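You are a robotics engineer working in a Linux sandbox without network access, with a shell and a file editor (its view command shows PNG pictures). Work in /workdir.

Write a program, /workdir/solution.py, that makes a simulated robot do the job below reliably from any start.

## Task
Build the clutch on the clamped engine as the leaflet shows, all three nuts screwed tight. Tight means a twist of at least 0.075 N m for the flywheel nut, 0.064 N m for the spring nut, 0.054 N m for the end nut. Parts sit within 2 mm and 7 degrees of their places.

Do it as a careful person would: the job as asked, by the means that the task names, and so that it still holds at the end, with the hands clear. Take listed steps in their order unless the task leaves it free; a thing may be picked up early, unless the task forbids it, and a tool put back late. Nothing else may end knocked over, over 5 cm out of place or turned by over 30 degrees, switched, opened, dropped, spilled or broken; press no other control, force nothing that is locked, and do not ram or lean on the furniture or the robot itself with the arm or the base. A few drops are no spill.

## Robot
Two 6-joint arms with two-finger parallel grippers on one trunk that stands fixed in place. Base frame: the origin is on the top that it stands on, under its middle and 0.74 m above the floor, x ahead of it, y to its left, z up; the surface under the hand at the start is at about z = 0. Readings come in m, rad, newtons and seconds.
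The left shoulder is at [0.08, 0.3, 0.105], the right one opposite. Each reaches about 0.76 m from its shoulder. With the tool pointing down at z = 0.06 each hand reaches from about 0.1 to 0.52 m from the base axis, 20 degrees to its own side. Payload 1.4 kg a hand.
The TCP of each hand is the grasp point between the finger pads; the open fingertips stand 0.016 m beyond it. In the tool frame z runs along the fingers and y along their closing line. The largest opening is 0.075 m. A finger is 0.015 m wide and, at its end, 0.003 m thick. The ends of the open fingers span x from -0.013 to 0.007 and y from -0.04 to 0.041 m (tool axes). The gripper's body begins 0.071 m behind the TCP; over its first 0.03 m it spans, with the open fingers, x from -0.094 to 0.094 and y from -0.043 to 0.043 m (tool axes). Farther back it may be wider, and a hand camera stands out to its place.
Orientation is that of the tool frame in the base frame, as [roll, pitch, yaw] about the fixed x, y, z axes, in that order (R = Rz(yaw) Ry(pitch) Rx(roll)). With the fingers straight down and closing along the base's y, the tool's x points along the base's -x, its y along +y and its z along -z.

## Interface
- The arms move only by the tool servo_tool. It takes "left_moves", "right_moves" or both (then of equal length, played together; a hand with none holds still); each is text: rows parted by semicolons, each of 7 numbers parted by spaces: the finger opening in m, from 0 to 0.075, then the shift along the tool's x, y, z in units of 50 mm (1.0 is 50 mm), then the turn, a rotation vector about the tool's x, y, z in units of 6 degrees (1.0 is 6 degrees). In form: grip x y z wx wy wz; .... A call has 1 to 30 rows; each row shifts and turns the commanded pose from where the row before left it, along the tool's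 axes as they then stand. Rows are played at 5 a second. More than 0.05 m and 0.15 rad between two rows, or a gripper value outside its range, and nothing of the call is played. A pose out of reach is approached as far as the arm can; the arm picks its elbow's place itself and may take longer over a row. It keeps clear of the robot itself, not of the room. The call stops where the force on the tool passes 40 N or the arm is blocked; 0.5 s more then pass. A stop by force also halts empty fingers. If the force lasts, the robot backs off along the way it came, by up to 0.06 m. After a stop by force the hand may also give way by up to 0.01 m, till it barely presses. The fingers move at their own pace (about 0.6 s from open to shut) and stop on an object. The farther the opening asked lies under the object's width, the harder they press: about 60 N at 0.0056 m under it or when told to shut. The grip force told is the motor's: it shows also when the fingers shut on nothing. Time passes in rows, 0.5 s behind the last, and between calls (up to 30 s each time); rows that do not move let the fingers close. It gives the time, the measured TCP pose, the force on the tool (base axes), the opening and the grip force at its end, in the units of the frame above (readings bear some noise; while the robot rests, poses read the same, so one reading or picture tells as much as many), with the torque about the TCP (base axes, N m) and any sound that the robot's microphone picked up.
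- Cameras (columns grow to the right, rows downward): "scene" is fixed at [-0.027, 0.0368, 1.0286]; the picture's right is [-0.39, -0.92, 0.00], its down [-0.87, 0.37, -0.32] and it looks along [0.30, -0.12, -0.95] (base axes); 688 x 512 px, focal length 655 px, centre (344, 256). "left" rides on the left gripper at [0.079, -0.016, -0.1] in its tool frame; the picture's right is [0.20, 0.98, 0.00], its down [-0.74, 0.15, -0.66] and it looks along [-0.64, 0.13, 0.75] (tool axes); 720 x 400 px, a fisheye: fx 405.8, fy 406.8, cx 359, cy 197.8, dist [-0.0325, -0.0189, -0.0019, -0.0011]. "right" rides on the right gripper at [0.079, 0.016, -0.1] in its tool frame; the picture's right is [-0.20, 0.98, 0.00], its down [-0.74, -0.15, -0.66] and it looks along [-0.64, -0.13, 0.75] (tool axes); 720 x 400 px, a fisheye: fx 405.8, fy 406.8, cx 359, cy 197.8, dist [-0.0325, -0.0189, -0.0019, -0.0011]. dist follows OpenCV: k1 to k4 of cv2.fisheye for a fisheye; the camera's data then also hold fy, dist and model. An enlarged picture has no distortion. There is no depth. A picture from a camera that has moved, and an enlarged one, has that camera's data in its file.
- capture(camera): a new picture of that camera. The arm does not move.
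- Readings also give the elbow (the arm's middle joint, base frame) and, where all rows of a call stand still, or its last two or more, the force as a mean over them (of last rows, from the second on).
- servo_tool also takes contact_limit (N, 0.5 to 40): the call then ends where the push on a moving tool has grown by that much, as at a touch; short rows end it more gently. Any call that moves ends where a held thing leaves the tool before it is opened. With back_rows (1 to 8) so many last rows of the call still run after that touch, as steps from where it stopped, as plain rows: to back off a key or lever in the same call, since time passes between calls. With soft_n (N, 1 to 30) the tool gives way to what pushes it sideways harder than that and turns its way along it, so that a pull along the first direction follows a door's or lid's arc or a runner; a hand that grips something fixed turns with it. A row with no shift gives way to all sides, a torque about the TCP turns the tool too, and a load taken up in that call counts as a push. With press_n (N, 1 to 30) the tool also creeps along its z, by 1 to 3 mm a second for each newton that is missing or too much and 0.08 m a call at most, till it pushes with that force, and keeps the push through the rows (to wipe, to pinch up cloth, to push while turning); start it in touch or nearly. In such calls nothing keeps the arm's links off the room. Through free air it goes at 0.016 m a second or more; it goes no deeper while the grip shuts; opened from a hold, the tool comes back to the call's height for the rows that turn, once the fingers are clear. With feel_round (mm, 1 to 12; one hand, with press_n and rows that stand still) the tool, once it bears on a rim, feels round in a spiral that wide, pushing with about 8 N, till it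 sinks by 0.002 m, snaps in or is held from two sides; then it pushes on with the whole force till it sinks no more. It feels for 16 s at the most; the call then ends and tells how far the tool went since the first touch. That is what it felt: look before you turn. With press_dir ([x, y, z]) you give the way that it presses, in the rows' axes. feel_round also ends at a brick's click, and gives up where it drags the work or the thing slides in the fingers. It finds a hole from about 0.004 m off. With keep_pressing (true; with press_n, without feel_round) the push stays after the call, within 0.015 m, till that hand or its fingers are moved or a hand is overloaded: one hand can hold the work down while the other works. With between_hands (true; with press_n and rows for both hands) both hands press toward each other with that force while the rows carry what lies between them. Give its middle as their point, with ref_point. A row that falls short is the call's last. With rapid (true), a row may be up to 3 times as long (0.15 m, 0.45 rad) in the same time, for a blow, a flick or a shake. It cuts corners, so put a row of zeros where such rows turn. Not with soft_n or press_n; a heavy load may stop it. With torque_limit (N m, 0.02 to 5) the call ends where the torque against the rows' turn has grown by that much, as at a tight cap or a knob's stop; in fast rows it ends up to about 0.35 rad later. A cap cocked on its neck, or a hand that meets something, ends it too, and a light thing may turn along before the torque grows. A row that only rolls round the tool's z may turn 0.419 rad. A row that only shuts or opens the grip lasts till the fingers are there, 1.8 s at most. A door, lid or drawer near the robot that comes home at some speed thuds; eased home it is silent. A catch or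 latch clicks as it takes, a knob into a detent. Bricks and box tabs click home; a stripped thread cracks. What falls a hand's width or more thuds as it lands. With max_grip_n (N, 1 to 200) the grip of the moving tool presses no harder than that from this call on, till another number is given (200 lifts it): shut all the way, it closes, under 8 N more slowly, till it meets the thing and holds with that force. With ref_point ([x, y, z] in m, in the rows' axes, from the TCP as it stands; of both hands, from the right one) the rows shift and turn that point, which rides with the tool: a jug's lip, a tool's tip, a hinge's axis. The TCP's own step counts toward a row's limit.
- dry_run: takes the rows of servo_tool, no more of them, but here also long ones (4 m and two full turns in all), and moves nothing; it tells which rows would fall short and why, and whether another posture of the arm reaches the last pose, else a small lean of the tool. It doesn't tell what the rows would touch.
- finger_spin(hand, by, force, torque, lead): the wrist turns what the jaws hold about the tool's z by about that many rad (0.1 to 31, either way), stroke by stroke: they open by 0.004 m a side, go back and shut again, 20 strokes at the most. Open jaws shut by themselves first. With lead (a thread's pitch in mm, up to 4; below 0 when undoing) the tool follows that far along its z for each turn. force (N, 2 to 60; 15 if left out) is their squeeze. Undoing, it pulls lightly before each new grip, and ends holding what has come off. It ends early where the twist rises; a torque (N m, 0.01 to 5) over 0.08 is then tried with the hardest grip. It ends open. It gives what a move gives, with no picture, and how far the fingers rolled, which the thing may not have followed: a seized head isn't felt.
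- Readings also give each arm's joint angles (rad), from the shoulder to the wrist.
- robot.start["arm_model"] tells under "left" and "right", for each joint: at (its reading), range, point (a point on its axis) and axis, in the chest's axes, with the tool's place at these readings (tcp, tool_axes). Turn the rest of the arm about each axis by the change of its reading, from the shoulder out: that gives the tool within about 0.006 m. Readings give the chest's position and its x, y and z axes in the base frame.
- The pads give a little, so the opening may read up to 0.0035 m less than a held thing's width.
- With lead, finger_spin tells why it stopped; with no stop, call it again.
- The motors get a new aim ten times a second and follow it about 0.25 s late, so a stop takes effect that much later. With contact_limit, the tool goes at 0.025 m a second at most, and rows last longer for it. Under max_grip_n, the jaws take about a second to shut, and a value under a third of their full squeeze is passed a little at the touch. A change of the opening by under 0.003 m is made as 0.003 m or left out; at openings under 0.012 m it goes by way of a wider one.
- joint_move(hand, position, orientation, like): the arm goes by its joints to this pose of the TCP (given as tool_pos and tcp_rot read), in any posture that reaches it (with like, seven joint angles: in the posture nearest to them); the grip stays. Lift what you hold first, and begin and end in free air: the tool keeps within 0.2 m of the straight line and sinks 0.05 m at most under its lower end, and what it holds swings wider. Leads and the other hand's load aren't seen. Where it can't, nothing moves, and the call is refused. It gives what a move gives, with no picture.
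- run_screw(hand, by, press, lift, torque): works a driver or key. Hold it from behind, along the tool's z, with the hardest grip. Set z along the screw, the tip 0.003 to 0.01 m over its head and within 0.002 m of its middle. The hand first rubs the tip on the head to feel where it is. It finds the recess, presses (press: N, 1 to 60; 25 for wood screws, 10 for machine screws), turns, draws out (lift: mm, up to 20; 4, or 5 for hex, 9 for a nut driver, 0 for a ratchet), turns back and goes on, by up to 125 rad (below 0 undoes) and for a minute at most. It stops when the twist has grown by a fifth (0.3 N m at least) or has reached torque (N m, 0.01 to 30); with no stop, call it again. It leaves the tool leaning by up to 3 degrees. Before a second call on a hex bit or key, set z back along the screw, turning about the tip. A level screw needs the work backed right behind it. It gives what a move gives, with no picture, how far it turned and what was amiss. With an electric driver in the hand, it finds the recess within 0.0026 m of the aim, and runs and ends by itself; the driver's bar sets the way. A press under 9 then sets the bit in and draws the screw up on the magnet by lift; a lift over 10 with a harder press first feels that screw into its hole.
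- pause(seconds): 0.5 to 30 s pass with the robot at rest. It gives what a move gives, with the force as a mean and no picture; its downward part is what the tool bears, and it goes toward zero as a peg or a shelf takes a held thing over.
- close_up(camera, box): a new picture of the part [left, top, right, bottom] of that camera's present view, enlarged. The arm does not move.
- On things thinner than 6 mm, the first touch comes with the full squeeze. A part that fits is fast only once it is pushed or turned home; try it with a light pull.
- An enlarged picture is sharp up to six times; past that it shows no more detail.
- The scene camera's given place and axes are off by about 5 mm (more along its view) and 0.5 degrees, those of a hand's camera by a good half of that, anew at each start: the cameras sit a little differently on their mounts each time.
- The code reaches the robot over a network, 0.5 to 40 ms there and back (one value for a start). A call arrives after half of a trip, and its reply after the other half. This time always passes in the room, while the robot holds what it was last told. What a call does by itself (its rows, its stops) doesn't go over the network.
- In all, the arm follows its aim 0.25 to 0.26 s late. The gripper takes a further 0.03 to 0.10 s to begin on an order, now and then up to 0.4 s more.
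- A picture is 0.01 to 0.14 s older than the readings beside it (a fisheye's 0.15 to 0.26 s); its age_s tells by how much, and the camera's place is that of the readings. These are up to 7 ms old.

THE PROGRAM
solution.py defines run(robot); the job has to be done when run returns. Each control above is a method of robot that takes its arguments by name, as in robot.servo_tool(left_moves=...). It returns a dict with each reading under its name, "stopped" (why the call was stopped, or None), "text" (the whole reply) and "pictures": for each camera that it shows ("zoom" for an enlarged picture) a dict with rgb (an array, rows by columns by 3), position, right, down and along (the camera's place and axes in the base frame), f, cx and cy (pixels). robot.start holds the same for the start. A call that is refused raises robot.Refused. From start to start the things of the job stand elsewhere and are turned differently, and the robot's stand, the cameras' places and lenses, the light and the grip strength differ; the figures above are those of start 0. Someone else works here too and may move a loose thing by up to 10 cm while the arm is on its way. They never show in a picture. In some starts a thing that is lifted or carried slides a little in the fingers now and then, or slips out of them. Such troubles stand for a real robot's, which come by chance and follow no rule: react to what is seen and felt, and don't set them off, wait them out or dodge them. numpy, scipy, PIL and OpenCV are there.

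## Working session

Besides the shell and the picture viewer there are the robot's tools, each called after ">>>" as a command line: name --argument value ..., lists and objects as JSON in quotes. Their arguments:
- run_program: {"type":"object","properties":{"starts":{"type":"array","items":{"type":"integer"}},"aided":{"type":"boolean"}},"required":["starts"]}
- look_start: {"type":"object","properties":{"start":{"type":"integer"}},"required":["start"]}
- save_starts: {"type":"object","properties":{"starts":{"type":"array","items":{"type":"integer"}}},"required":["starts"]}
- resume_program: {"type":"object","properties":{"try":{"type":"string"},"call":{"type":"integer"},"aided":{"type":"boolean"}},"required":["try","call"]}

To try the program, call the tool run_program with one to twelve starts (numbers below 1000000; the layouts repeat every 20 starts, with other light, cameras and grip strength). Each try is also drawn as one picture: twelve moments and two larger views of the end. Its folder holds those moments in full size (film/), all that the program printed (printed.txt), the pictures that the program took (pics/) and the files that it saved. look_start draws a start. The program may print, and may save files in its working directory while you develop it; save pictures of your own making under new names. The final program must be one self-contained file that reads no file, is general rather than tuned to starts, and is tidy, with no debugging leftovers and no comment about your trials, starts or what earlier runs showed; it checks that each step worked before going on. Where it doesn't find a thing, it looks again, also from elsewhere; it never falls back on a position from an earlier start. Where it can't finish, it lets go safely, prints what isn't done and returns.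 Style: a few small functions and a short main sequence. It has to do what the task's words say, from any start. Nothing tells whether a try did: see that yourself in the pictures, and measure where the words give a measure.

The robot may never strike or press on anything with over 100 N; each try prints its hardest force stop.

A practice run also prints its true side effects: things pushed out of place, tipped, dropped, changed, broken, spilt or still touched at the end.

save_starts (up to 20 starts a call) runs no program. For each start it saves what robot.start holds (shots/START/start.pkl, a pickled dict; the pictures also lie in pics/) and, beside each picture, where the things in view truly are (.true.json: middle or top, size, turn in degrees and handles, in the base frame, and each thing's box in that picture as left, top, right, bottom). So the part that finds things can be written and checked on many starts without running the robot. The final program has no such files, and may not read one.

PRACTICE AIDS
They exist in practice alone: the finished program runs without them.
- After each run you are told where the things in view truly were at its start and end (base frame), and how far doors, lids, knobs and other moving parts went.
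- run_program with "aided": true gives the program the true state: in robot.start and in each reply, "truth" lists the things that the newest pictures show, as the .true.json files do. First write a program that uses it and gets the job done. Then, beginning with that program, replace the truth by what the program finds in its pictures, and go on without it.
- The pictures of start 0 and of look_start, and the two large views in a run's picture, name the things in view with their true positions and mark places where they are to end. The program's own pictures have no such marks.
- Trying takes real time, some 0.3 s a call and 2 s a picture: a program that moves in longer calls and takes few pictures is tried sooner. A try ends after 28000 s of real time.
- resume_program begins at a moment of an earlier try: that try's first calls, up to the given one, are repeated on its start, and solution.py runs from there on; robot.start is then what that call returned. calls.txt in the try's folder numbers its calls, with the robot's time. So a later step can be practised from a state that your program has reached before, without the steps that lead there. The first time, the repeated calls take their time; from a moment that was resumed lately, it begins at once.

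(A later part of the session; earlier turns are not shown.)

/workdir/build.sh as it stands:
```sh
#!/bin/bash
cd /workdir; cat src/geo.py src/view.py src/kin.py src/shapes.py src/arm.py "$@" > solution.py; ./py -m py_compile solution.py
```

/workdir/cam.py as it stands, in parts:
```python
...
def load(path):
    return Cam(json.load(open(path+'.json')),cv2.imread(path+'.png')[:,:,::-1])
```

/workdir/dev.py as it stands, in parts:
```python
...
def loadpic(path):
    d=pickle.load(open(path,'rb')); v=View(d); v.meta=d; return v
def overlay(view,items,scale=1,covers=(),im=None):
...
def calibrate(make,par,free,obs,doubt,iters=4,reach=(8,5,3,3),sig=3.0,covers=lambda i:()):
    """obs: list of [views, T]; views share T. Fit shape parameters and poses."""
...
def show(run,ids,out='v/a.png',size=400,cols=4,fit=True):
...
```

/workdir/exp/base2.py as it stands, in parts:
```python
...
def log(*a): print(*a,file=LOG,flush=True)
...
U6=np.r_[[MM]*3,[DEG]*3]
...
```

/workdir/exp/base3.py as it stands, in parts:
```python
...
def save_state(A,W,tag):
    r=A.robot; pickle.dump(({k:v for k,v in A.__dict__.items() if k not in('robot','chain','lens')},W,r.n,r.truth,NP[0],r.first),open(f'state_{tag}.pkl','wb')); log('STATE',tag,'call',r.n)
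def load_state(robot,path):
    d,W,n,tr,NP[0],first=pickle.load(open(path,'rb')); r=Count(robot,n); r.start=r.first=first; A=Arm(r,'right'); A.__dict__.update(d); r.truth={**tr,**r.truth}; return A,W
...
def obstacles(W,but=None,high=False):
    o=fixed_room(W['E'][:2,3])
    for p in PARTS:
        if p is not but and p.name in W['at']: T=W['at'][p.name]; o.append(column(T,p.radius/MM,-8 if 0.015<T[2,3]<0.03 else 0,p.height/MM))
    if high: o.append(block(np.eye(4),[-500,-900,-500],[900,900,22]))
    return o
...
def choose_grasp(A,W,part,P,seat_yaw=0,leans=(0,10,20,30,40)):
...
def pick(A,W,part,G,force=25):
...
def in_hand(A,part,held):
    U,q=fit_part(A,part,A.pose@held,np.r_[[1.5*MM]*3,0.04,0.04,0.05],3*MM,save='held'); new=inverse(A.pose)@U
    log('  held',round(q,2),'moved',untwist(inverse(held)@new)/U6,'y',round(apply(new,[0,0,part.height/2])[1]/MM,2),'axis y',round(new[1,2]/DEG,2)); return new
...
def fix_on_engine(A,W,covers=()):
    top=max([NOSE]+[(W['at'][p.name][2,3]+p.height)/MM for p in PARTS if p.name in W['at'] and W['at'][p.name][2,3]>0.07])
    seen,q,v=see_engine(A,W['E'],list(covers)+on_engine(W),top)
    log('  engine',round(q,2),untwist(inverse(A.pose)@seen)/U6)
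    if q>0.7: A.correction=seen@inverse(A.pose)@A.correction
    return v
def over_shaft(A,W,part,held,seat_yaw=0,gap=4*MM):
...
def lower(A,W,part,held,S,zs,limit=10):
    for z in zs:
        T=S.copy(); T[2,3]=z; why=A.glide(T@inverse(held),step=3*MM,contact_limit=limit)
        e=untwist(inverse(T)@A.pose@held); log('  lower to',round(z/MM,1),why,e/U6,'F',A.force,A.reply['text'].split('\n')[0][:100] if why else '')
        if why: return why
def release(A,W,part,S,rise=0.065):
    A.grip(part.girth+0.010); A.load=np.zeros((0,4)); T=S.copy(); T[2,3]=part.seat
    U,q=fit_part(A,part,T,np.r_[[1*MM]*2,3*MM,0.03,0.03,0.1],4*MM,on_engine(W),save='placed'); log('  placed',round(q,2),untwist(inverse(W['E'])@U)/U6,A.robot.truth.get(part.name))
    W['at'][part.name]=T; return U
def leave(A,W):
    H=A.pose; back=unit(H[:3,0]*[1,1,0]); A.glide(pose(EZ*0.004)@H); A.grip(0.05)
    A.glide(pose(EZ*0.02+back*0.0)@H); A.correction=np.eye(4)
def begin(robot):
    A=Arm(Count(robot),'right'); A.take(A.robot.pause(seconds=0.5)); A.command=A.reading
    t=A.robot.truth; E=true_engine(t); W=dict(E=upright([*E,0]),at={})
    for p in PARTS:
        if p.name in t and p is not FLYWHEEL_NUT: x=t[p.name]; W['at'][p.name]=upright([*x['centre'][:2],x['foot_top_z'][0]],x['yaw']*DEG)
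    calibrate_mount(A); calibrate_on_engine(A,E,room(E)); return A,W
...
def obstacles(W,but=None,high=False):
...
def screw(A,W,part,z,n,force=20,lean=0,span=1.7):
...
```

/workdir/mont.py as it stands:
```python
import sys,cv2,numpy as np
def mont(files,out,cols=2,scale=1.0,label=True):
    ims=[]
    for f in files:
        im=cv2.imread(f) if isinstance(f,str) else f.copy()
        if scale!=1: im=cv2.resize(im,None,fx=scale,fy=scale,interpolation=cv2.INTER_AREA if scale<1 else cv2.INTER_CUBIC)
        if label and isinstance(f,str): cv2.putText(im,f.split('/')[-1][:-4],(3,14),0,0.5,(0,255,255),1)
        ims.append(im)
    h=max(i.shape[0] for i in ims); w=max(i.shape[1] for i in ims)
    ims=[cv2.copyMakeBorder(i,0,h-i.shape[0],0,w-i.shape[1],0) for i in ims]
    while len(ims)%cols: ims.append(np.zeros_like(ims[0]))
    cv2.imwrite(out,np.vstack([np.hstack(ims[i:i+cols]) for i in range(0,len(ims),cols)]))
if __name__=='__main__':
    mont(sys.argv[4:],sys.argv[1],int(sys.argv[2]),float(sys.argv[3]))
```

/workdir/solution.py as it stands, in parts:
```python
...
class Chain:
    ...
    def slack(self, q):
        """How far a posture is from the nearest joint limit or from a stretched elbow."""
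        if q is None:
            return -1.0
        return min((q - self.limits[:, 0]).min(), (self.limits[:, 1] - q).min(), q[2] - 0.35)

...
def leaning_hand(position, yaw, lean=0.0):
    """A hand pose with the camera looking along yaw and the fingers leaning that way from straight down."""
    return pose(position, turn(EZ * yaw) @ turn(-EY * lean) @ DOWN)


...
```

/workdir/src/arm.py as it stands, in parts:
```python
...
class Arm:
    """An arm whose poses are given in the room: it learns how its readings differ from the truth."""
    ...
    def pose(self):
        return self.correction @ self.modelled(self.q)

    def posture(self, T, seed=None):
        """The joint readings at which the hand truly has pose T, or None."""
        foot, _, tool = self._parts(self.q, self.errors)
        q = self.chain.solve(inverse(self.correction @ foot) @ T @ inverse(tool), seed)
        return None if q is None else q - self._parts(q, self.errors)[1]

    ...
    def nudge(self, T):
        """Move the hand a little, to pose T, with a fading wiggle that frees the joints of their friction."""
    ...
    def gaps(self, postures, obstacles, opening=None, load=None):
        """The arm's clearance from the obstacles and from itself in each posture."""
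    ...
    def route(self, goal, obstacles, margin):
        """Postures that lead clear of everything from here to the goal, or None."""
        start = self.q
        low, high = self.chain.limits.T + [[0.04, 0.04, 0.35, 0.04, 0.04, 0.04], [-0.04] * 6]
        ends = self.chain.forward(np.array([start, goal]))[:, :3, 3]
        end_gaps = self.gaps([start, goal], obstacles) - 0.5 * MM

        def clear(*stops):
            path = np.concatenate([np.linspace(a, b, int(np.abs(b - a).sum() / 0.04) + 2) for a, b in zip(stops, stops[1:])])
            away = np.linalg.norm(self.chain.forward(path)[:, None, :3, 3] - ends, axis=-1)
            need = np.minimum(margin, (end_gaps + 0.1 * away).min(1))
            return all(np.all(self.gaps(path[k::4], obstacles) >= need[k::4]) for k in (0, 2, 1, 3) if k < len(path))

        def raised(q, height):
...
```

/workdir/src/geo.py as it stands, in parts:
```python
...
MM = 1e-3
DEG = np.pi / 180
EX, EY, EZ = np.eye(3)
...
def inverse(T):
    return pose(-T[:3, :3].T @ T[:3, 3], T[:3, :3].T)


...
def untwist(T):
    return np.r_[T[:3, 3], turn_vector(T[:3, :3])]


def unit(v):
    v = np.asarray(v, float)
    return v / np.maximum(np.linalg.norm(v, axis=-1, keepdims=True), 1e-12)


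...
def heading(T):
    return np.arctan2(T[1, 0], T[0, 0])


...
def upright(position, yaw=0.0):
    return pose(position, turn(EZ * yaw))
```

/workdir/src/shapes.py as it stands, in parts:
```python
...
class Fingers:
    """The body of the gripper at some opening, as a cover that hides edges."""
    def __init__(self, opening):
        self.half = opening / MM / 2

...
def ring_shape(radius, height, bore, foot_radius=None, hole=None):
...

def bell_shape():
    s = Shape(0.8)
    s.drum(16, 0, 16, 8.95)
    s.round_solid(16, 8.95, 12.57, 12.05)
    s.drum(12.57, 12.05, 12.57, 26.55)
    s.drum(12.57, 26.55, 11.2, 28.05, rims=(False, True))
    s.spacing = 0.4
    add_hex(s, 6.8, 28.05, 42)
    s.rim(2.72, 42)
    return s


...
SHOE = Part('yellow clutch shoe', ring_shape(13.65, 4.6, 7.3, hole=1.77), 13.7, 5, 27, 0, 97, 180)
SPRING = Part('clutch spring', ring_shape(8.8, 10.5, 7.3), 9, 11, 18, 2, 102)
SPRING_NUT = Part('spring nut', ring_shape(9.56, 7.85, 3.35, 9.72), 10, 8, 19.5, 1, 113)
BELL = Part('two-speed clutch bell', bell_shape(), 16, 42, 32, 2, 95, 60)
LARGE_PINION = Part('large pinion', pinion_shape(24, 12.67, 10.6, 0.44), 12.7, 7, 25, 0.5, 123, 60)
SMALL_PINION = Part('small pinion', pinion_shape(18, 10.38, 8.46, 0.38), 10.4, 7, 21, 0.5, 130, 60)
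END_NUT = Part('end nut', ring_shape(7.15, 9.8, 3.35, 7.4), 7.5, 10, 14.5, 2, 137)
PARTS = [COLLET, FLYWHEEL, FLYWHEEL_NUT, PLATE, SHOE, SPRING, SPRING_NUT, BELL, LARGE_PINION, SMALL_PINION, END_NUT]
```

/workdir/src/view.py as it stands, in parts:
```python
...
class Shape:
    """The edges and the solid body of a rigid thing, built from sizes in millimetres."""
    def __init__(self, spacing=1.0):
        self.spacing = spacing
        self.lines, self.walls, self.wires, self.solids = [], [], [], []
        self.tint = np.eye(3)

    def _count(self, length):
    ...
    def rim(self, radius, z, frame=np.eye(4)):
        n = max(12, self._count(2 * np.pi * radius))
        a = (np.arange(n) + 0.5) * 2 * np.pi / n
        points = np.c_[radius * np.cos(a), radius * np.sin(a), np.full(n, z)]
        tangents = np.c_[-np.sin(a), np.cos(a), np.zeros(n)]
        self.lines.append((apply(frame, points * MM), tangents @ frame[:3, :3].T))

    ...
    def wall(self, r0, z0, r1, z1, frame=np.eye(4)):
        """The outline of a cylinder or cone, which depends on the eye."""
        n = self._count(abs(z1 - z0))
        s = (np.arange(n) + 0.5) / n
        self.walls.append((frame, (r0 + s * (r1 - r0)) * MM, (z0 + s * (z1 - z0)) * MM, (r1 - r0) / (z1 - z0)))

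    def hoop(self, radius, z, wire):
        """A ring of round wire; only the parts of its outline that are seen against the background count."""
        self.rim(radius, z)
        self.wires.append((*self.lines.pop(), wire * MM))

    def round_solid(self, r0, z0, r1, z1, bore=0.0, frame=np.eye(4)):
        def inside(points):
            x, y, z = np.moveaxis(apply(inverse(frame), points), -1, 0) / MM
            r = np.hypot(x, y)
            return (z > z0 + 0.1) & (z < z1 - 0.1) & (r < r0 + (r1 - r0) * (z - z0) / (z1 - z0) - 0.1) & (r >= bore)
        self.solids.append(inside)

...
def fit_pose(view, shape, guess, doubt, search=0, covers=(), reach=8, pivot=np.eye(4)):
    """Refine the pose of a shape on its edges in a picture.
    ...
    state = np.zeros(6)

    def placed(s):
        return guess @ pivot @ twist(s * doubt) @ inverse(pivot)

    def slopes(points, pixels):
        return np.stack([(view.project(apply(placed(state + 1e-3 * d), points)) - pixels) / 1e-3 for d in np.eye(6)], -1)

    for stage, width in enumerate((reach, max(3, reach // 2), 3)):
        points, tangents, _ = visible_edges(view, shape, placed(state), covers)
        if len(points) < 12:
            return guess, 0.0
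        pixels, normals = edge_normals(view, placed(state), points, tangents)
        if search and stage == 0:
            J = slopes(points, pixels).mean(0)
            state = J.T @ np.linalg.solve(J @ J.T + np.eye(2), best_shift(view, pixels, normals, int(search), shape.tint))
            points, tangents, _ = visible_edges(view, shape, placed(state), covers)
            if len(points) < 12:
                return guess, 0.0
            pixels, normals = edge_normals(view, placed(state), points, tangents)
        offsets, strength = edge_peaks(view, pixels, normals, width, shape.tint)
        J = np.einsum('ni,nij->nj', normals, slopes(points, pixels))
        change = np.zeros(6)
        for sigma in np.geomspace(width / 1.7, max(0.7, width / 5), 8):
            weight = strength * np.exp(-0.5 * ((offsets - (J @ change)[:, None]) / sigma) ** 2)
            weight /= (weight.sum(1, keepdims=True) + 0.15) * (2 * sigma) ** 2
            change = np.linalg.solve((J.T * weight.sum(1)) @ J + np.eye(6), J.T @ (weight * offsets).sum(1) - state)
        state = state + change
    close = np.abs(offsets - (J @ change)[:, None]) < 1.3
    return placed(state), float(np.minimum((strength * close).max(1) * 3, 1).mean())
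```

View /workdir/v/a.png

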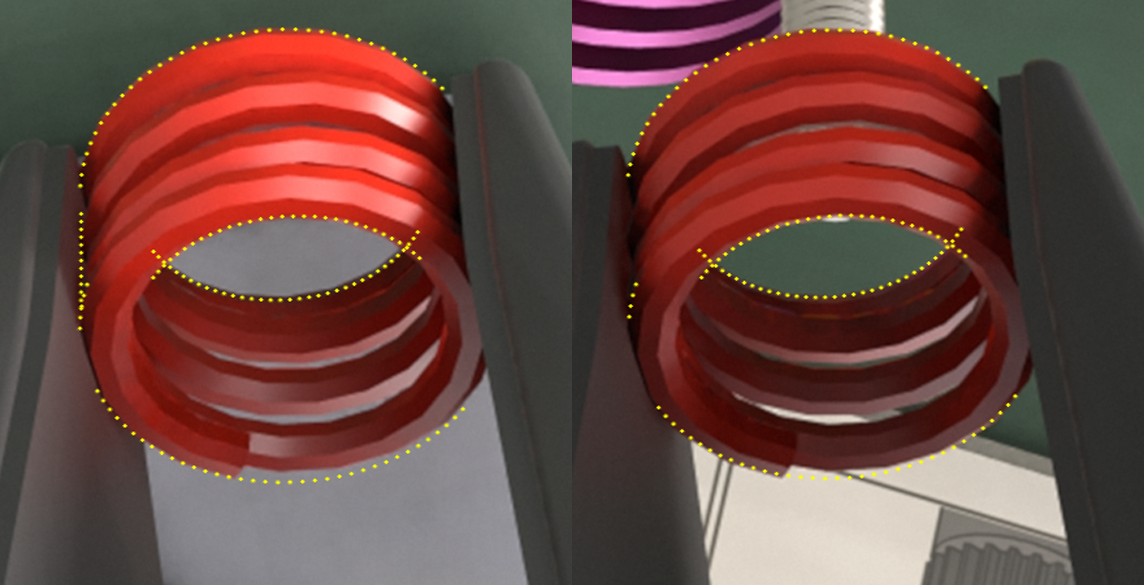

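```bash
cd /workdir && python3 - <<'E'
s=open('src/view.py').read()
s=s.replace('''    def hoop(self, radius, z, wire):
        """A ring of round wire; only the parts of its outline that are seen against the background count."""
        self.rim(radius, z)
        self.wires.append((*self.lines.pop(), wire * MM))
''','''    def wire(self, path, radius):
        """A round wire; of a shape with wires, only the outline against the background counts."""
        self.wires.append((path * MM, unit(np.gradient(path, axis=0)), radius * MM))
''')
open('src/view.py','w').write(s)
E
cat > /tmp/a.py <<'E'
from dev import *
def spring(r=7.8,w=1.15,z0=1.0,z1=9.7,ro=8.9,N=4.5,e=0.75,sg=1):
    s=Shape(0.5)
    for t in (np.linspace(0,1,90),np.linspace(N-1,N,90)):
        a=sg*2*np.pi*(t-N); s.wire(np.c_[r*np.cos(a),r*np.sin(a),np.interp(t,[e,N-e],[z0,z1])],w)
    s.wall(ro,2,ro,8.6); s.round_solid(8.7,1.4,8.7,9.3,7.1)
    s.tint=np.array([[0.4,0.4,0],[-0.4,0,0],[0,-0.4,0]]); return s
vs=[loadpic(f'runs/021_start0/pic{i:03d}.pkl') for i in (47,48,49,50)]
obs=[]; cov=lambda i:[(Fingers(vs[i].meta['w']+0.0012),vs[i].meta['hand'])]
for k,v in enumerate(vs):
    H=v.meta['hand']
    T=H@pose([0.5*MM,0,17.5*MM])@inverse(leaning_hand([0,0,0],0,8*DEG)) if k>1 else upright([*v.meta['fit'][:2,3],0],np.arctan2(-H[1,0],-H[0,0]))
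    best=[]
    for d in np.arange(0,360,20)*DEG:
        U,q=fit_pose(v,spring(),T@upright([0,0,0],d),np.r_[[2*MM]*3,0.02,0.02,0.1],60,cov(k),12); U,q=fit_pose(v,spring(),U,np.r_[[2*MM]*3,0.02,0.02,0.1],0,cov(k),6); best.append((q,U))
    print([round(b[0],2) for b in best]); q,U=max(best,key=lambda b:b[0])
    print(q,U[:3,3]*1000,heading(U)/DEG,U[:3,2]/DEG,(inverse(v.meta['hand'])@U)[:3,3]*1000); obs.append([[v],U])
par=dict(r=7.8,w=1.15,z0=1.0,z1=9.7,ro=8.9,N=4.5,e=0.75)
par=calibrate(spring,par,['r','w','z1','ro','N','e'],obs,np.r_[[1*MM]*3,0.01,0.01,0.1],iters=4,reach=(10,6,4,4),sig=0.4,covers=cov)
for k,((v,),U) in enumerate(obs):
    U,q=fit_pose(v,spring(**par),U,np.r_[[2*MM]*3,0.02,0.02,0.1],0,cov(k),6); print(q,U[:3,3]*1000,heading(U)/DEG,U[:3,2]/DEG,(inverse(v.meta['hand'])@U)[:3,3]*1000)
ims=[]
for k,((v,),U) in enumerate(obs):
    ims.append(overlay(v,[(spring(),pose([9,9,9])),(spring(**par),U)],covers=cov(k))[170:590,160:580])
mont(ims,'v/a.png',4,0.9)
E
./py /tmp/a.py
```

```text
[0.75, 0.69, 0.63, 0.67, 0.65, 0.65, 0.63, 0.59, 0.67, 0.65, 0.67, 0.69, 0.68, 0.72, 0.77, 0.69, 0.71, 0.74]
0.7663519799954905 [257.83  88.81   0.6 ] -85.21720095455922 [ 0.24 -0.51 57.29] [ 6.53 -0.27 50.09]
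[0.6, 0.54, 0.55, 0.58, 0.59, 0.54, 0.58, 0.57, 0.55, 0.56, 0.57, 0.58, 0.56, 0.6, 0.57, 0.6, 0.61, 0.63]
0.629758780368994 [259.57  87.69   0.12] -14.422242499388462 [-0.32 -0.46 57.29] [ 3.61 -2.68 25.11]
[0.53, 0.41, 0.51, 0.55, 0.54, 0.52, 0.48, 0.48, 0.56, 0.56, 0.6, 0.64, 0.64, 0.63, 0.58, 0.61, 0.65, 0.61]
0.6496654810728267 [261.1   86.29  18.56] -30.57445877550748 [-0.21  2.88 57.22] [ 0.16 -0.1  17.95]
[0.58, 0.51, 0.54, 0.57, 0.59, 0.6, 0.56, 0.53, 0.53, 0.54, 0.55, 0.59, 0.6, 0.57, 0.6, 0.61, 0.6, 0.61]
0.613263997806733 [ 335.63 -131.94  145.62] -18.74816305075527 [-4.97  0.74 57.07] [-0.52 -0.27 19.03]
median res 0.616 665
median res 0.58 657
median res 0.498 644
median res 0.496 639
r=7.81, w=1.17, z1=9.56, ro=8.90, N=4.51, e=0.80
0.7497148682789623 [257.99  88.79   0.44] -87.01813972109807 [ 0.34 -0.6  57.29] [ 6.4  -0.29 50.28]
0.642644413595707 [259.67  87.66   0.03] -13.073016362991986 [-0.11 -0.52 57.29] [ 3.52 -2.7  25.22]
0.6332401018857977 [261.05  86.3   18.67] -18.90597897245105 [-0.02  2.85 57.22] [ 0.19 -0.09 17.83]
0.582832863380673 [ 335.27 -132.03  146.03] -3.388716291017264 [-4.78  1.1  57.09] [-0.24 -0.18 18.56]
```

View /workdir/v/a.png

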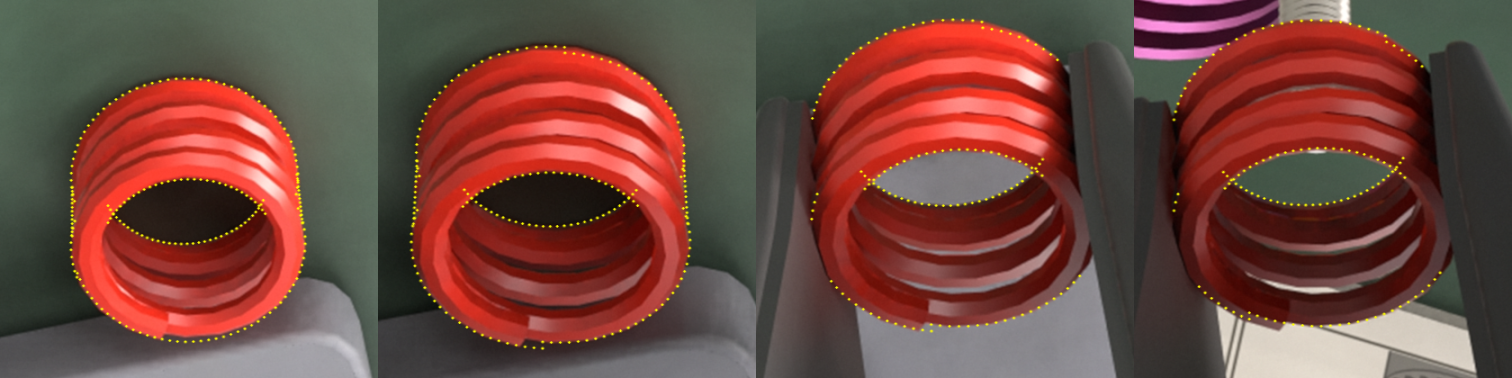

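```bash
cd /workdir && python3 - <<'E'
s=open('src/view.py').read()
s=s.replace('''    def wire(self, path, radius):
        """A round wire; of a shape with wires, only the outline against the background counts."""
        self.wires.append((path * MM, unit(np.gradient(path, axis=0)), radius * MM))
''','''    def hoop(self, radius, z, wire):
        """A ring of round wire; of a shape with hoops, only the outline against the background counts."""
        self.rim(radius, z)
        self.wires.append((*self.lines.pop(), wire * MM))
''')
s=s.replace("        self.tint = np.eye(3)\n","        self.tint, self.roughness = np.eye(3), 0.04\n")
s=s.replace('''    for stage, width in enumerate((reach, max(3, reach // 2), 3)):
''','''    fine = max(0.7, shape.roughness * MM * view.focal[0] / np.linalg.norm(guess[:3, 3] - view.pose[:3, 3]))
    for stage, width in enumerate(max(int(w), round(4 * fine)) for w in (reach, reach / 2, 0)):
''')
s=s.replace("np.geomspace(width / 1.7, max(0.7, width / 5), 8)","np.geomspace(width / 1.7, max(fine, width / 5), 8)")
s=s.replace("[:, None]) < 1.3","[:, None]) < 1.85 * fine")
open('src/view.py','w').write(s)
s=open('src/shapes.py').read()
s=s.replace('''def bell_shape():''','''def spring_shape():
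    s = Shape(0.5)
    s.hoop(7.8, 1.1, 1.15)
    s.hoop(7.8, 9.45, 1.15)
    s.wall(8.9, 2, 8.9, 8.6)
    s.round_solid(8.7, 1, 8.7, 9.6, 7.1)
    s.tint, s.roughness = np.array([[0.4, 0.4], [-0.4, 0], [0, -0.4]]), 0.16
    return s


def bell_shape():''')
s=s.replace("ring_shape(8.8, 10.5, 7.3)","spring_shape()")
s=s.replace("self.half = opening / MM / 2","self.half = opening / MM / 2 + 0.4")
open('src/shapes.py','w').write(s)
E
cat > /tmp/a.py <<'E'
from dev import *
vs=[loadpic(f'runs/021_start0/pic{i:03d}.pkl') for i in (47,48,49,50)]
for k,v in enumerate(vs):
    H=v.meta['hand']; cov=[(Fingers(v.meta['w']),H)]
    for d in (-3,0,3):
        T=v.meta['fit']; T=pose(unit(v.pose[:3,3]-T[:3,3])*d*MM)@T
        db=np.r_[[2*MM]*3,0.04,0.04,0.1] if k>1 else np.r_[[2*MM]*3,0.01,0.01,0.1]
        U,q=fit_pose(v,SPRING.shape,T,db,60,cov,12); U,q=fit_pose(v,SPRING.shape,U,db,0,cov,6)
        print(k,round(q,2),U[:3,3]*1000,U[:3,2]/DEG,(inverse(H)@U)[:3,3]*1000)
E
./py /tmp/a.py
cat > /tmp/b.py <<'E'
import os; os.chdir('/tmp')
src=''.join(open('/workdir/'+f).read() for f in ['src/geo.py','src/view.py','src/kin.py','src/shapes.py','src/arm.py','exp/base2.py','exp/base3.py']); exec(src)
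d,W,n,tr,_,first=pickle.load(open('/workdir/runs/021_start0/state_spring_nut.pkl','rb'))
class R: start=first
A=Arm(R,'right'); A.__dict__.update(d)
part=BELL; P=W['at'][part.name]; G=choose_grasp(A,W,part,P); A.opening=part.girth+0.016
obs=obstacles(W); goal=A.posture(pose(EZ*0.03)@P@G); print(A.q,goal,A.chain.slack(goal),A.gaps([A.q,goal],obs))
for i,o in enumerate(obs): print(i,A.gaps([A.q,goal],[o])*1000)
E
./py /tmp/b.py
```

```text
0 0.92 [257.65  88.84   0.73] [ 1.13 -0.42 57.28] [ 6.69 -0.25 49.93]
0 0.92 [257.64  88.84   0.74] [ 1.14 -0.42 57.28] [ 6.69 -0.25 49.92]
0 0.92 [257.63  88.84   0.75] [ 1.15 -0.41 57.28] [ 6.7  -0.25 49.92]
1 0.92 [258.97  87.79   0.54] [ 1.31 -0.23 57.28] [ 4.13 -2.6  24.6 ]
1 0.92 [258.96  87.79   0.56] [ 1.3  -0.22 57.28] [ 4.14 -2.6  24.58]
1 0.92 [258.96  87.79   0.57] [ 1.3  -0.22 57.28] [ 4.14 -2.59 24.57]
2 0.64 [262.96  85.66  15.42] [ 3.71  2.72 57.11] [-1.31 -0.59 21.32]
2 0.85 [260.47  86.42  19.29] [ 0.35  2.72 57.23] [ 0.69 -0.   17.14]
2 0.84 [260.43  86.43  19.34] [ 0.34  2.71 57.23] [ 0.73  0.01 17.09]
3 0.84 [ 335.1  -132.15  146.14] [-4.12  0.81 57.14] [-0.06 -0.2  18.41]
3 0.85 [ 334.98 -132.21  146.28] [-4.19  0.91 57.14] [ 0.05 -0.2  18.25]
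3 0.83 [ 334.87 -132.25  146.4 ] [-4.19  0.94 57.13] [ 0.13 -0.18 18.12]
[ 0.68  0.17  1.53  1.41  1.53 -1.56] [1.21 0.36 1.67 0.91 1.54 0.07] 0.6293437747293784 [0.02 0.01]
0 [134.97  31.79]
1 [157.42 147.29]
2 [ 79.74 147.29]
3 [ 52.82 147.29]
4 [ 21.36 147.29]
5 [ 77.05 147.29]
6 [ 72.97 147.29]
7 [ 57.   147.29]
8 [126.97 127.18]
9 [167.9  147.29]
10 [183.27  88.02]
11 [183.27  94.8 ]
12 [ 47.51 147.29]
13 [ 34.   147.29]
14 [ 29.46 147.29]
15 [ 39.88 147.29]
16 [ 35.11 147.29]
17 [128.11 147.29]
18 [ 20.72 147.29]
19 [183.27   8.77]
20 [141.78 147.29]
21 [168.02 147.29]
22 [183.27 110.61]
23 [161.64  54.87]
24 [174.96  71.85]
25 [183.27  74.21]
26 [166.71 119.12]
27 [183.27 113.79]
28 [171.34 147.29]
29 [183.27 147.29]
30 [143.77 147.29]
31 [183.27 147.29]
32 [183.27 147.29]
33 [183.27 147.29]
34 [159.56 147.29]
35 [182.77 147.29]
36 [145.56 147.29]
```

```bash
cd /workdir && python3 - <<'E'
s=open('src/arm.py').read()
s=s.replace("need = np.minimum(margin, (end_gaps + 0.1 * away).min(1))","need = np.minimum(margin, (end_gaps + 0.15 * np.maximum(away - 0.03, 0)).min(1))")
s=s.replace("end_gaps = self.gaps([start, goal], obstacles) - 0.5 * MM","end_gaps = self.gaps([start, goal], obstacles) - 1 * MM")
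open('src/arm.py','w').write(s)
E
cat > exp/e14.py <<'E'
def run(robot):
    A,W=load_state(robot,'/workdir/runs/021_start0/state_yellow_clutch_shoe.pkl'); T=A.robot.truth
    for part in PARTS[5:]:
        sy=T[BELL.name]['yaw']*DEG
        G=choose_grasp(A,W,part,W['at'][part.name],sy); held=pick(A,W,part,G,15 if part is SPRING else 25)
        S,held=over_shaft(A,W,part,held,sy)
        if part in(SPRING,LARGE_PINION,SMALL_PINION):
            z=0.115 if part is SPRING else 0.140
            lower(A,W,part,held,S,[z]); S[2,3]=z
            for k in range(4):
                A.nudge(S@inverse(held)); v=fix_on_engine(A,W,[(part.shape,A.pose@held)]); e=untwist(inverse(S)@A.pose@held); log('  off',e/U6)
                if np.hypot(*e[:2])<0.4*MM: break
            in_hand(A,part,held)
            lower(A,W,part,held,S,[part.seat+0.004,part.seat-0.003])
        else: lower(A,W,part,held,S,[0.142,0.135,part.seat+0.004,part.seat-0.003] if part is not END_NUT else [0.142,0.138])
        U=release(A,W,part,S); W['at'][part.name]=W['E']@upright(EZ*T[part.name]['foot_top_z'][0],T[part.name]['yaw']*DEG)
        if part in(SPRING_NUT,END_NUT):
            del W['at'][part.name]; save_state(A,W,'loose_'+part.name.split()[0])
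            screw(A,W,part,T[part.name]['foot_top_z'][0],20,25 if part is SPRING_NUT else 35,0 if part is SPRING_NUT else 0.1)
        leave(A,W); save_state(A,W,part.name.replace(' ','_'))
E
./build.sh exp/base2.py exp/base3.py exp/e14.py
```

```text
(no output)
```

>>> resume_program --try "021_start0" --call 342 --aided true

```text
start 0: the program ran to its end; ended at 1367 s after 408 calls; force stops 0; side effects: none; picture: runs/022_start0/film.png
truly, at the start (base frame, m): brass collet middle [0.295, 0.071, 0.021], turned -65.0 degrees; blue flywheel middle [0.413, -0.06, 0.008], turned -106.0 degrees; pressure plate middle [0.295, 0.019, 0.019], turned 10.0 degrees; yellow clutch shoe middle [0.186, -0.234, 0.02], turned 26.0 degrees; clutch spring middle [0.256, 0.089, 0.005], turned -136.0 degrees; two-speed clutch bell middle [0.191, 0.039, 0.021], turned 110.0 degrees; large pinion middle [0.285, -0.249, 0.021], turned 126.0 degrees; small pinion middle [0.395, 0.019, 0.021], turned 160.0 degrees; flywheel nut middle [0.349, -0.423, 0.007], turned 171.0 degrees; spring nut middle [0.235, -0.241, 0.021], turned -99.0 degrees; end nut middle [0.345, 0.071, 0.022], turned -90.0 degrees; short coil spring middle [0.379, 0.238, 0.032], turned 120.0 degrees; thin spring collar middle [0.379, 0.288, 0.013], turned -90.0 degrees; thick spring collar middle [0.427, 0.288, 0.016], turned -90.0 degrees; long coil spring middle [0.427, 0.238, 0.034], turned -20.0 degrees; spring cup middle [0.379, 0.338, 0.015], turned -90.0 degrees
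truly, at the end (base frame, m): blue flywheel middle [0.335, -0.13, 0.094], turned -113.0 degrees; clutch spring middle [0.336, -0.13, 0.107], turned -108.0 degrees; two-speed clutch bell middle [0.335, -0.13, 0.117], turned 75.0 degrees; large pinion middle [0.335, -0.13, 0.127], turned 135.0 degrees; small pinion middle [0.336, -0.13, 0.134], turned 135.0 degrees; end nut middle [0.335, -0.13, 0.144], turned -120.0 degrees; short coil spring middle [0.379, 0.238, 0.032], turned 120.0 degrees; thin spring collar middle [0.379, 0.288, 0.013], turned -90.0 degrees; thick spring collar middle [0.427, 0.288, 0.016], turned -90.0 degrees; long coil spring middle [0.427, 0.238, 0.034], turned -20.0 degrees; spring cup middle [0.379, 0.338, 0.015], turned -90.0 degrees; spring cup middle [0.427, 0.338, 0.015], turned -90.0 degrees; spring board middle [0.355, 0.288, 0.011], turned -90.0 degrees; short coil spring middle [0.331, 0.238, 0.032], turned 50.0 degrees; thin spring collar middle [0.331, 0.288, 0.013], turned -90.0 degrees; spring cup middle [0.331, 0.338, 0.015], turned -90.0 degrees
```

```bash
cd /workdir && grep -v "engine 0\|  off" runs/022_start0/log.txt | cut -c1-230; ./py -c "
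from dev import *
import os
ids=[int(f[-7:-4]) for f in sorted(glob.glob('runs/022_start0/pic[0-9]*.pkl')) if pickle.load(open(f,'rb')).get('what') in('placed','held','screw')]
print(ids); show('022',ids[-16:],size=380,cols=4)"
```

```text
clutch spring grasp yaw/lean 135.0 10.0
  above 0.92 [-0.96  1.23  0.93 -1.12 -0.37  0.  ]
  near 0.93 [-0.24  1.24 -0.45 -0.4   0.11  0.  ]
  at [ 0.36 -0.18 -0.05  0.05  0.01 -0.1 ]
  width 0.0169 14.3 [0.11 0.61 0.55]
  held 0.86 moved [-0.8   0.6   0.16 -0.11  2.11  0.  ] y 0.07 axis y -1.57
  held 0.85 moved [-0.06  0.16 -0.3  -0.41 -0.31  0.  ] y -0.0 axis y -1.64
  lower to 115.0 None [ 1.04  0.15  1.15 -0.11 -0.3  -0.1 ] F [4.2 3.5 3.2] 
  held 0.72 moved [ 0.16 -0.34  0.41 -0.03  0.32  0.  ] y 0.09 axis y -1.88
  lower to 106.0 None [-0.06 -0.04  3.86 -0.04  0.04  0.01] F [3.2 2.2 4.3] 
  lower to 99.0 None [-0.55 -0.55  9.99  0.68  0.77  0.08] F [1.8 1.9 9.4] 
  placed 0.67 [   2.05    1.25   99.14   -1.73    0.75 -105.  ] {'name': 'clutch spring', 'centre': [0.335, -0.13, 0.107], 'size': [0.018, 0.018, 0.011], 'yaw': -108.0, 'tilt': 0, 'foot_top_z': [0.102, 0.113]}
STATE clutch_spring call 382
spring nut grasp yaw/lean 105.0 10.0
  above 0.75 [ 2.16  2.27 -1.32 -0.23 -0.3  -0.01]
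  near 0.8 [ 0.31 -0.3   0.26 -0.    0.02  0.  ]
  at [-0.33  0.38  0.02 -0.01  0.14  0.14]
  width 0.0187 22.7 [0.   0.13 0.1 ]
  held 0.85 moved [-0.36 -0.59  0.76  0.33 -0.1   0.  ] y 0.21 axis y 0.22
  held 0.89 moved [-0.01  0.1  -0.15  0.18  0.2  -0.  ] y 0.18 axis y 0.08
  lower to 142.0 None [0.32 0.53 0.9  0.05 0.07 0.06] F [0.3 1.  0.8] 
  lower to 135.0 None [-0.12  0.6  -0.12 -0.06  0.04  0.06] F [1.6 1.1 1.1] 
  lower to 117.0 None [ 0.25  0.52  1.55 -0.11  0.03 -0.06] F [0.8 1.1 1.1] 
  lower to 110.0 None [-0.17  0.42  7.66  0.82  0.28  0.01] F [2.3 2.2 5.5] 
  placed 0.83 [  0.06   0.24 118.04  -0.33  -0.11 -74.99] {'name': 'spring nut', 'centre': [0.335, -0.13, 0.122], 'size': [0.02, 0.02, 0.008], 'yaw': -75.0, 'tilt': 0, 'foot_top_z': [0.118, 0.126]}
STATE loose_spring call 414
  learn 0.83 [ 0.16  0.03 -0.27  0.    0.06 -0.15]
0 None 0.0189 lag -0.28 tz 0.07 [] | fit 0.7 [ -0.76   1.77 117.56] 92.0 [0.118, 0.126] fly -113.0
1 None 0.0189 lag -0.86 tz 0.0 [] | fit 0.67 [ -0.98   1.42 116.98] -100.0 [0.117, 0.125] fly -113.0
2 None 0.0189 lag -0.81 tz 0.09 [] | fit 0.67 [ -0.46   1.56 116.68] 64.0 [0.117, 0.125] fly -113.0
3 None 0.0187 lag -0.69 tz 0.07 [] | fit 0.7 [ -1.07   1.23 116.79] -129.0 [0.117, 0.125] fly -113.0
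4 None 0.0187 lag -0.44 tz 0.05 [] | fit 0.69 [ -1.06   1.07 116.14] 38.0 [0.116, 0.124] fly -113.0
5 None 0.019 lag -0.46 tz 0.09 [] | fit 0.66 [ -0.77   1.31 114.8 ] -156.0 [0.116, 0.124] fly -113.0
6 None 0.0189 lag -0.69 tz 0.08 [] | fit 0.69 [ -0.8    1.35 114.4 ] 11.0 [0.115, 0.123] fly -113.0
7 None 0.0187 lag -0.86 tz 0.03 [] | fit 0.76 [ -0.99   1.79 114.34] 177.0 [0.115, 0.123] fly -113.0
8 None 0.0189 lag -0.86 tz 0.06 [] | fit 0.73 [ -1.26   1.77 113.93] -14.0 [0.114, 0.122] fly -113.0
9 None 0.0189 lag -0.69 tz 0.09 [] | fit 0.67 [ -0.39   1.89 113.89] 151.0 [0.114, 0.122] fly -113.0
10 None 0.0189 lag -0.74 tz 0.06 [] | fit 0.73 [ -1.06   1.75 113.15] -43.0 [0.114, 0.122] fly -113.0
11 None 0.0189 lag -1.37 tz 0.27 [] | fit 0.73 [ -1.2    1.85 113.1 ] -75.0 [0.113, 0.121] fly -113.0
12 None 0.0189 lag -1.66 tz 0.26 [] | fit 0.72 [ -1.14   1.34 113.2 ] -75.0 [0.113, 0.121] fly -113.0
STATE spring_nut call 511
two-speed clutch bell grasp yaw/lean 315.0 10.0
  above 0.84 [ 0.3  -0.21  1.86  0.09 -0.65 -0.8 ]
  near 0.85 [-0.55 -0.38  0.2   0.05  0.07  0.75]
  at [ 1.53 -0.79  0.57 -0.09  0.22 -0.17]
  width 0.0315 21.0 [ 0.03  0.1  -0.06]
  held 0.86 moved [-0.31  0.2   0.17  0.01 -0.01 -0.35] y 0.22 axis y 0.04
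  held 0.82 moved [ 0.06 -0.15 -0.23  0.03  0.07  0.07] y 0.16 axis y 0.07
  lower to 142.0 None [-0.33  0.05  1.63 -0.16 -0.19 -0.1 ] F [1.9 0.3 1.2] 
  lower to 135.0 None [ 0.51 -0.32  2.61 -0.16 -0.19 -0.1 ] F [ 1.3 -0.8 -0.2] 
  lower to 99.0 None [-0.27 -0.03  1.58 -0.05 -0.07 -0.22] F [2.3 0.2 0.9] 
  lower to 92.0 None [-0.12  0.41  3.26 -0.13 -0.23 -0.15] F [1.1 0.5 1.6] 
  placed 0.8 [-0.36 -0.41 95.16  0.09  0.14 74.72] {'name': 'two-speed clutch bell', 'centre': [0.335, -0.13, 0.117], 'size': [0.032, 0.032, 0.042], 'yaw': 75.0, 'tilt': 0, 'foot_top_z': [0.096, 0.138]}
STATE two-speed_clutch_bell call 548
large pinion grasp yaw/lean 254.99999999999997 10.0
  above 0.87 [-1.49  0.96 -0.29  0.07  0.36  0.06]
  near 0.85 [-0.28  0.17  0.31 -0.06 -0.02  0.01]
  at [ 0.17  0.08  0.03 -0.19  0.14 -0.23]
  width 0.0237 21.8 [0.63 0.21 0.19]
  held 0.86 moved [0.8  0.2  0.24 0.11 0.13 0.1 ] y 0.34 axis y 0.18
  held 0.85 moved [-0.07 -0.17 -0.19  0.07 -0.13  0.01] y 0.31 axis y 0.07
  lower to 140.0 None [ 0.33 -0.17 -0.01  0.02 -0.04 -0.09] F [5.  2.4 2.8] 
  held 0.83 moved [-0.01 -0.03 -0.02  0.08 -0.05  0.04] y 0.31 axis y 0.04
  lower to 127.0 None [ 0.45  0.83  0.18  0.14 -0.16 -0.13] F [2.  0.9 0.6] 
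  lower to 120.0 None [ 0.38  0.8   3.55 -0.23 -0.   -0.13] F [2.6 2.2 3.6] 
  placed 0.76 [ -1.03   0.16 123.64   0.14   0.01 135.07] {'name': 'large pinion', 'centre': [0.334, -0.13, 0.127], 'size': [0.025, 0.025, 0.007], 'yaw': 135.0, 'tilt': 0, 'foot_top_z': [0.124, 0.131]}
STATE large_pinion call 586
small pinion grasp yaw/lean 254.99999999999997 10.0
  above 1.0 [-0.07 -1.21  0.6  -0.15 -0.2   0.11]
  near 0.98 [-0.68  0.46  0.55  0.01 -0.03 -0.13]
  at [-0.21  0.11  1.22  0.03 -0.12  0.09]
  width 0.0191 21.9 [-0.4  -0.42 -0.32]
  held 0.86 moved [ 0.71  0.62  0.23  0.15  0.04 -0.1 ] y 0.35 axis y 0.07
  held 0.96 moved [-0.12 -0.26 -0.31 -0.05 -0.07  0.05] y 0.3 axis y -0.01
  lower to 140.0 None [ 0.46 -0.21  0.95 -0.2   0.13  0.13] F [-0.9 -1.7 -0.8] 
  held 1.0 moved [-0.04 -0.07 -0.07 -0.03  0.04  0.02] y 0.28 axis y 0.02
  lower to 134.0 None [-0.25 -0.11  0.43  0.1  -0.07 -0.14] F [1.2 1.1 1.5] 
  lower to 127.0 None [ 0.34 -0.59  3.7  -0.   -0.04 -0.03] F [3.8 2.1 5.6] 
  placed 0.9 [ -0.11   0.52 130.14  -0.01   0.06 135.2 ] {'name': 'small pinion', 'centre': [0.336, -0.13, 0.134], 'size': [0.021, 0.021, 0.007], 'yaw': 135.0, 'tilt': 0, 'foot_top_z': [0.131, 0.138]}
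STATE small_pinion call 624
end nut grasp yaw/lean 149.99999999999997 10.0
  above 0.66 [-2.7   1.46 -0.55 -0.01 -0.35 -0.  ]
  near 0.57 [ 0.08 -0.17 -0.49 -0.3   0.17 -0.02]
  at [ 0.26 -1.13 -0.28  0.14  0.09  0.04]
  width 0.0138 23.6 [-1.19 -0.82 -0.18]
  held 0.79 moved [ 1.04  0.75  1.38 -0.19  0.16 -0.  ] y 0.05 axis y -0.38
  held 0.96 moved [ 0.01 -0.01  0.07  0.12  0.42 -0.  ] y 0.05 axis y -0.48
  lower to 142.0 None [ 0.11  0.88  1.43  0.04 -0.02 -0.07] F [-3.6 -1.5 -3. ] 
  lower to 138.0 None [-0.51  0.14  4.18  0.21  0.27  0.11] F [1.4 0.5 3.2] 
  placed 0.32 [  -0.47    0.34  134.12   -0.78    3.17 -120.  ] {'name': 'end nut', 'centre': [0.335, -0.13, 0.149], 'size': [0.015, 0.015, 0.01], 'yaw': -120.0, 'tilt': 0, 'foot_top_z': [0.144, 0.154]}
STATE loose_end call 653
  learn 0.73 [ 0.55 -0.06 -0.   -0.22  0.26  0.03]
0 None 0.0137 lag -0.71 tz 0.07 [] | fit 0.79 [ -0.91   1.96 141.65] 47.0 [0.143, 0.153] fly -113.0
1 None 0.0138 lag -0.59 tz 0.08 [] | fit 0.79 [ -1.05   2.26 141.41] -144.0 [0.143, 0.153] fly -113.0
2 None 0.0139 lag -0.47 tz 0.08 [] | fit 0.81 [ -1.12   1.88 140.92] 21.0 [0.142, 0.152] fly -113.0
3 None 0.0137 lag -0.6 tz 0.08 [] | fit 0.75 [ -1.36   2.4  140.6 ] -170.0 [0.142, 0.152] fly -113.0
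4 None 0.0137 lag -0.59 tz 0.01 [] | fit 0.79 [ -2.3    1.97 140.9 ] -5.0 [0.141, 0.151] fly -113.0
5 None 0.0139 lag -0.41 tz 0.08 [] | fit 0.74 [ -1.04   2.11 139.71] 163.0 [0.141, 0.151] fly -113.0
6 None 0.0137 lag -0.32 tz 0.07 [] | fit 0.78 [ -0.92   1.53 139.04] -31.0 [0.141, 0.151] fly -113.0
7 None 0.0137 lag -0.42 tz 0.09 [] | fit 0.75 [ -2.     1.85 138.41] 135.0 [0.14, 0.15] fly -113.0
8 None 0.0138 lag -0.71 tz 0.07 [] | fit 0.76 [ -1.35   1.92 138.59] -55.0 [0.14, 0.15] fly -113.0
9 None 0.0139 lag -0.7 tz 0.08 [] | fit 0.76 [ -1.88   0.9  137.89] 109.0 [0.139, 0.149] fly -113.0
10 None 0.0137 lag -0.48 tz 0.06 [] | fit 0.74 [ -0.83   2.39 137.78] -84.0 [0.139, 0.149] fly -113.0
11 None 0.0137 lag -1.61 tz 0.18 [] | fit 0.8 [ -1.23   2.52 137.54] -120.0 [0.139, 0.149] fly -113.0
12 None 0.0137 lag -1.77 tz 0.24 [] | fit 0.8 [ -1.4    2.18 137.52] -120.0 [0.139, 0.149] fly -113.0
STATE end_nut call 750
[49, 50, 52, 53, 56, 57, 59, 60, 61, 62, 65, 66, 68, 71, 72, 74, 75, 78, 79, 81, 82, 85, 86, 88, 89, 90, 91]
```

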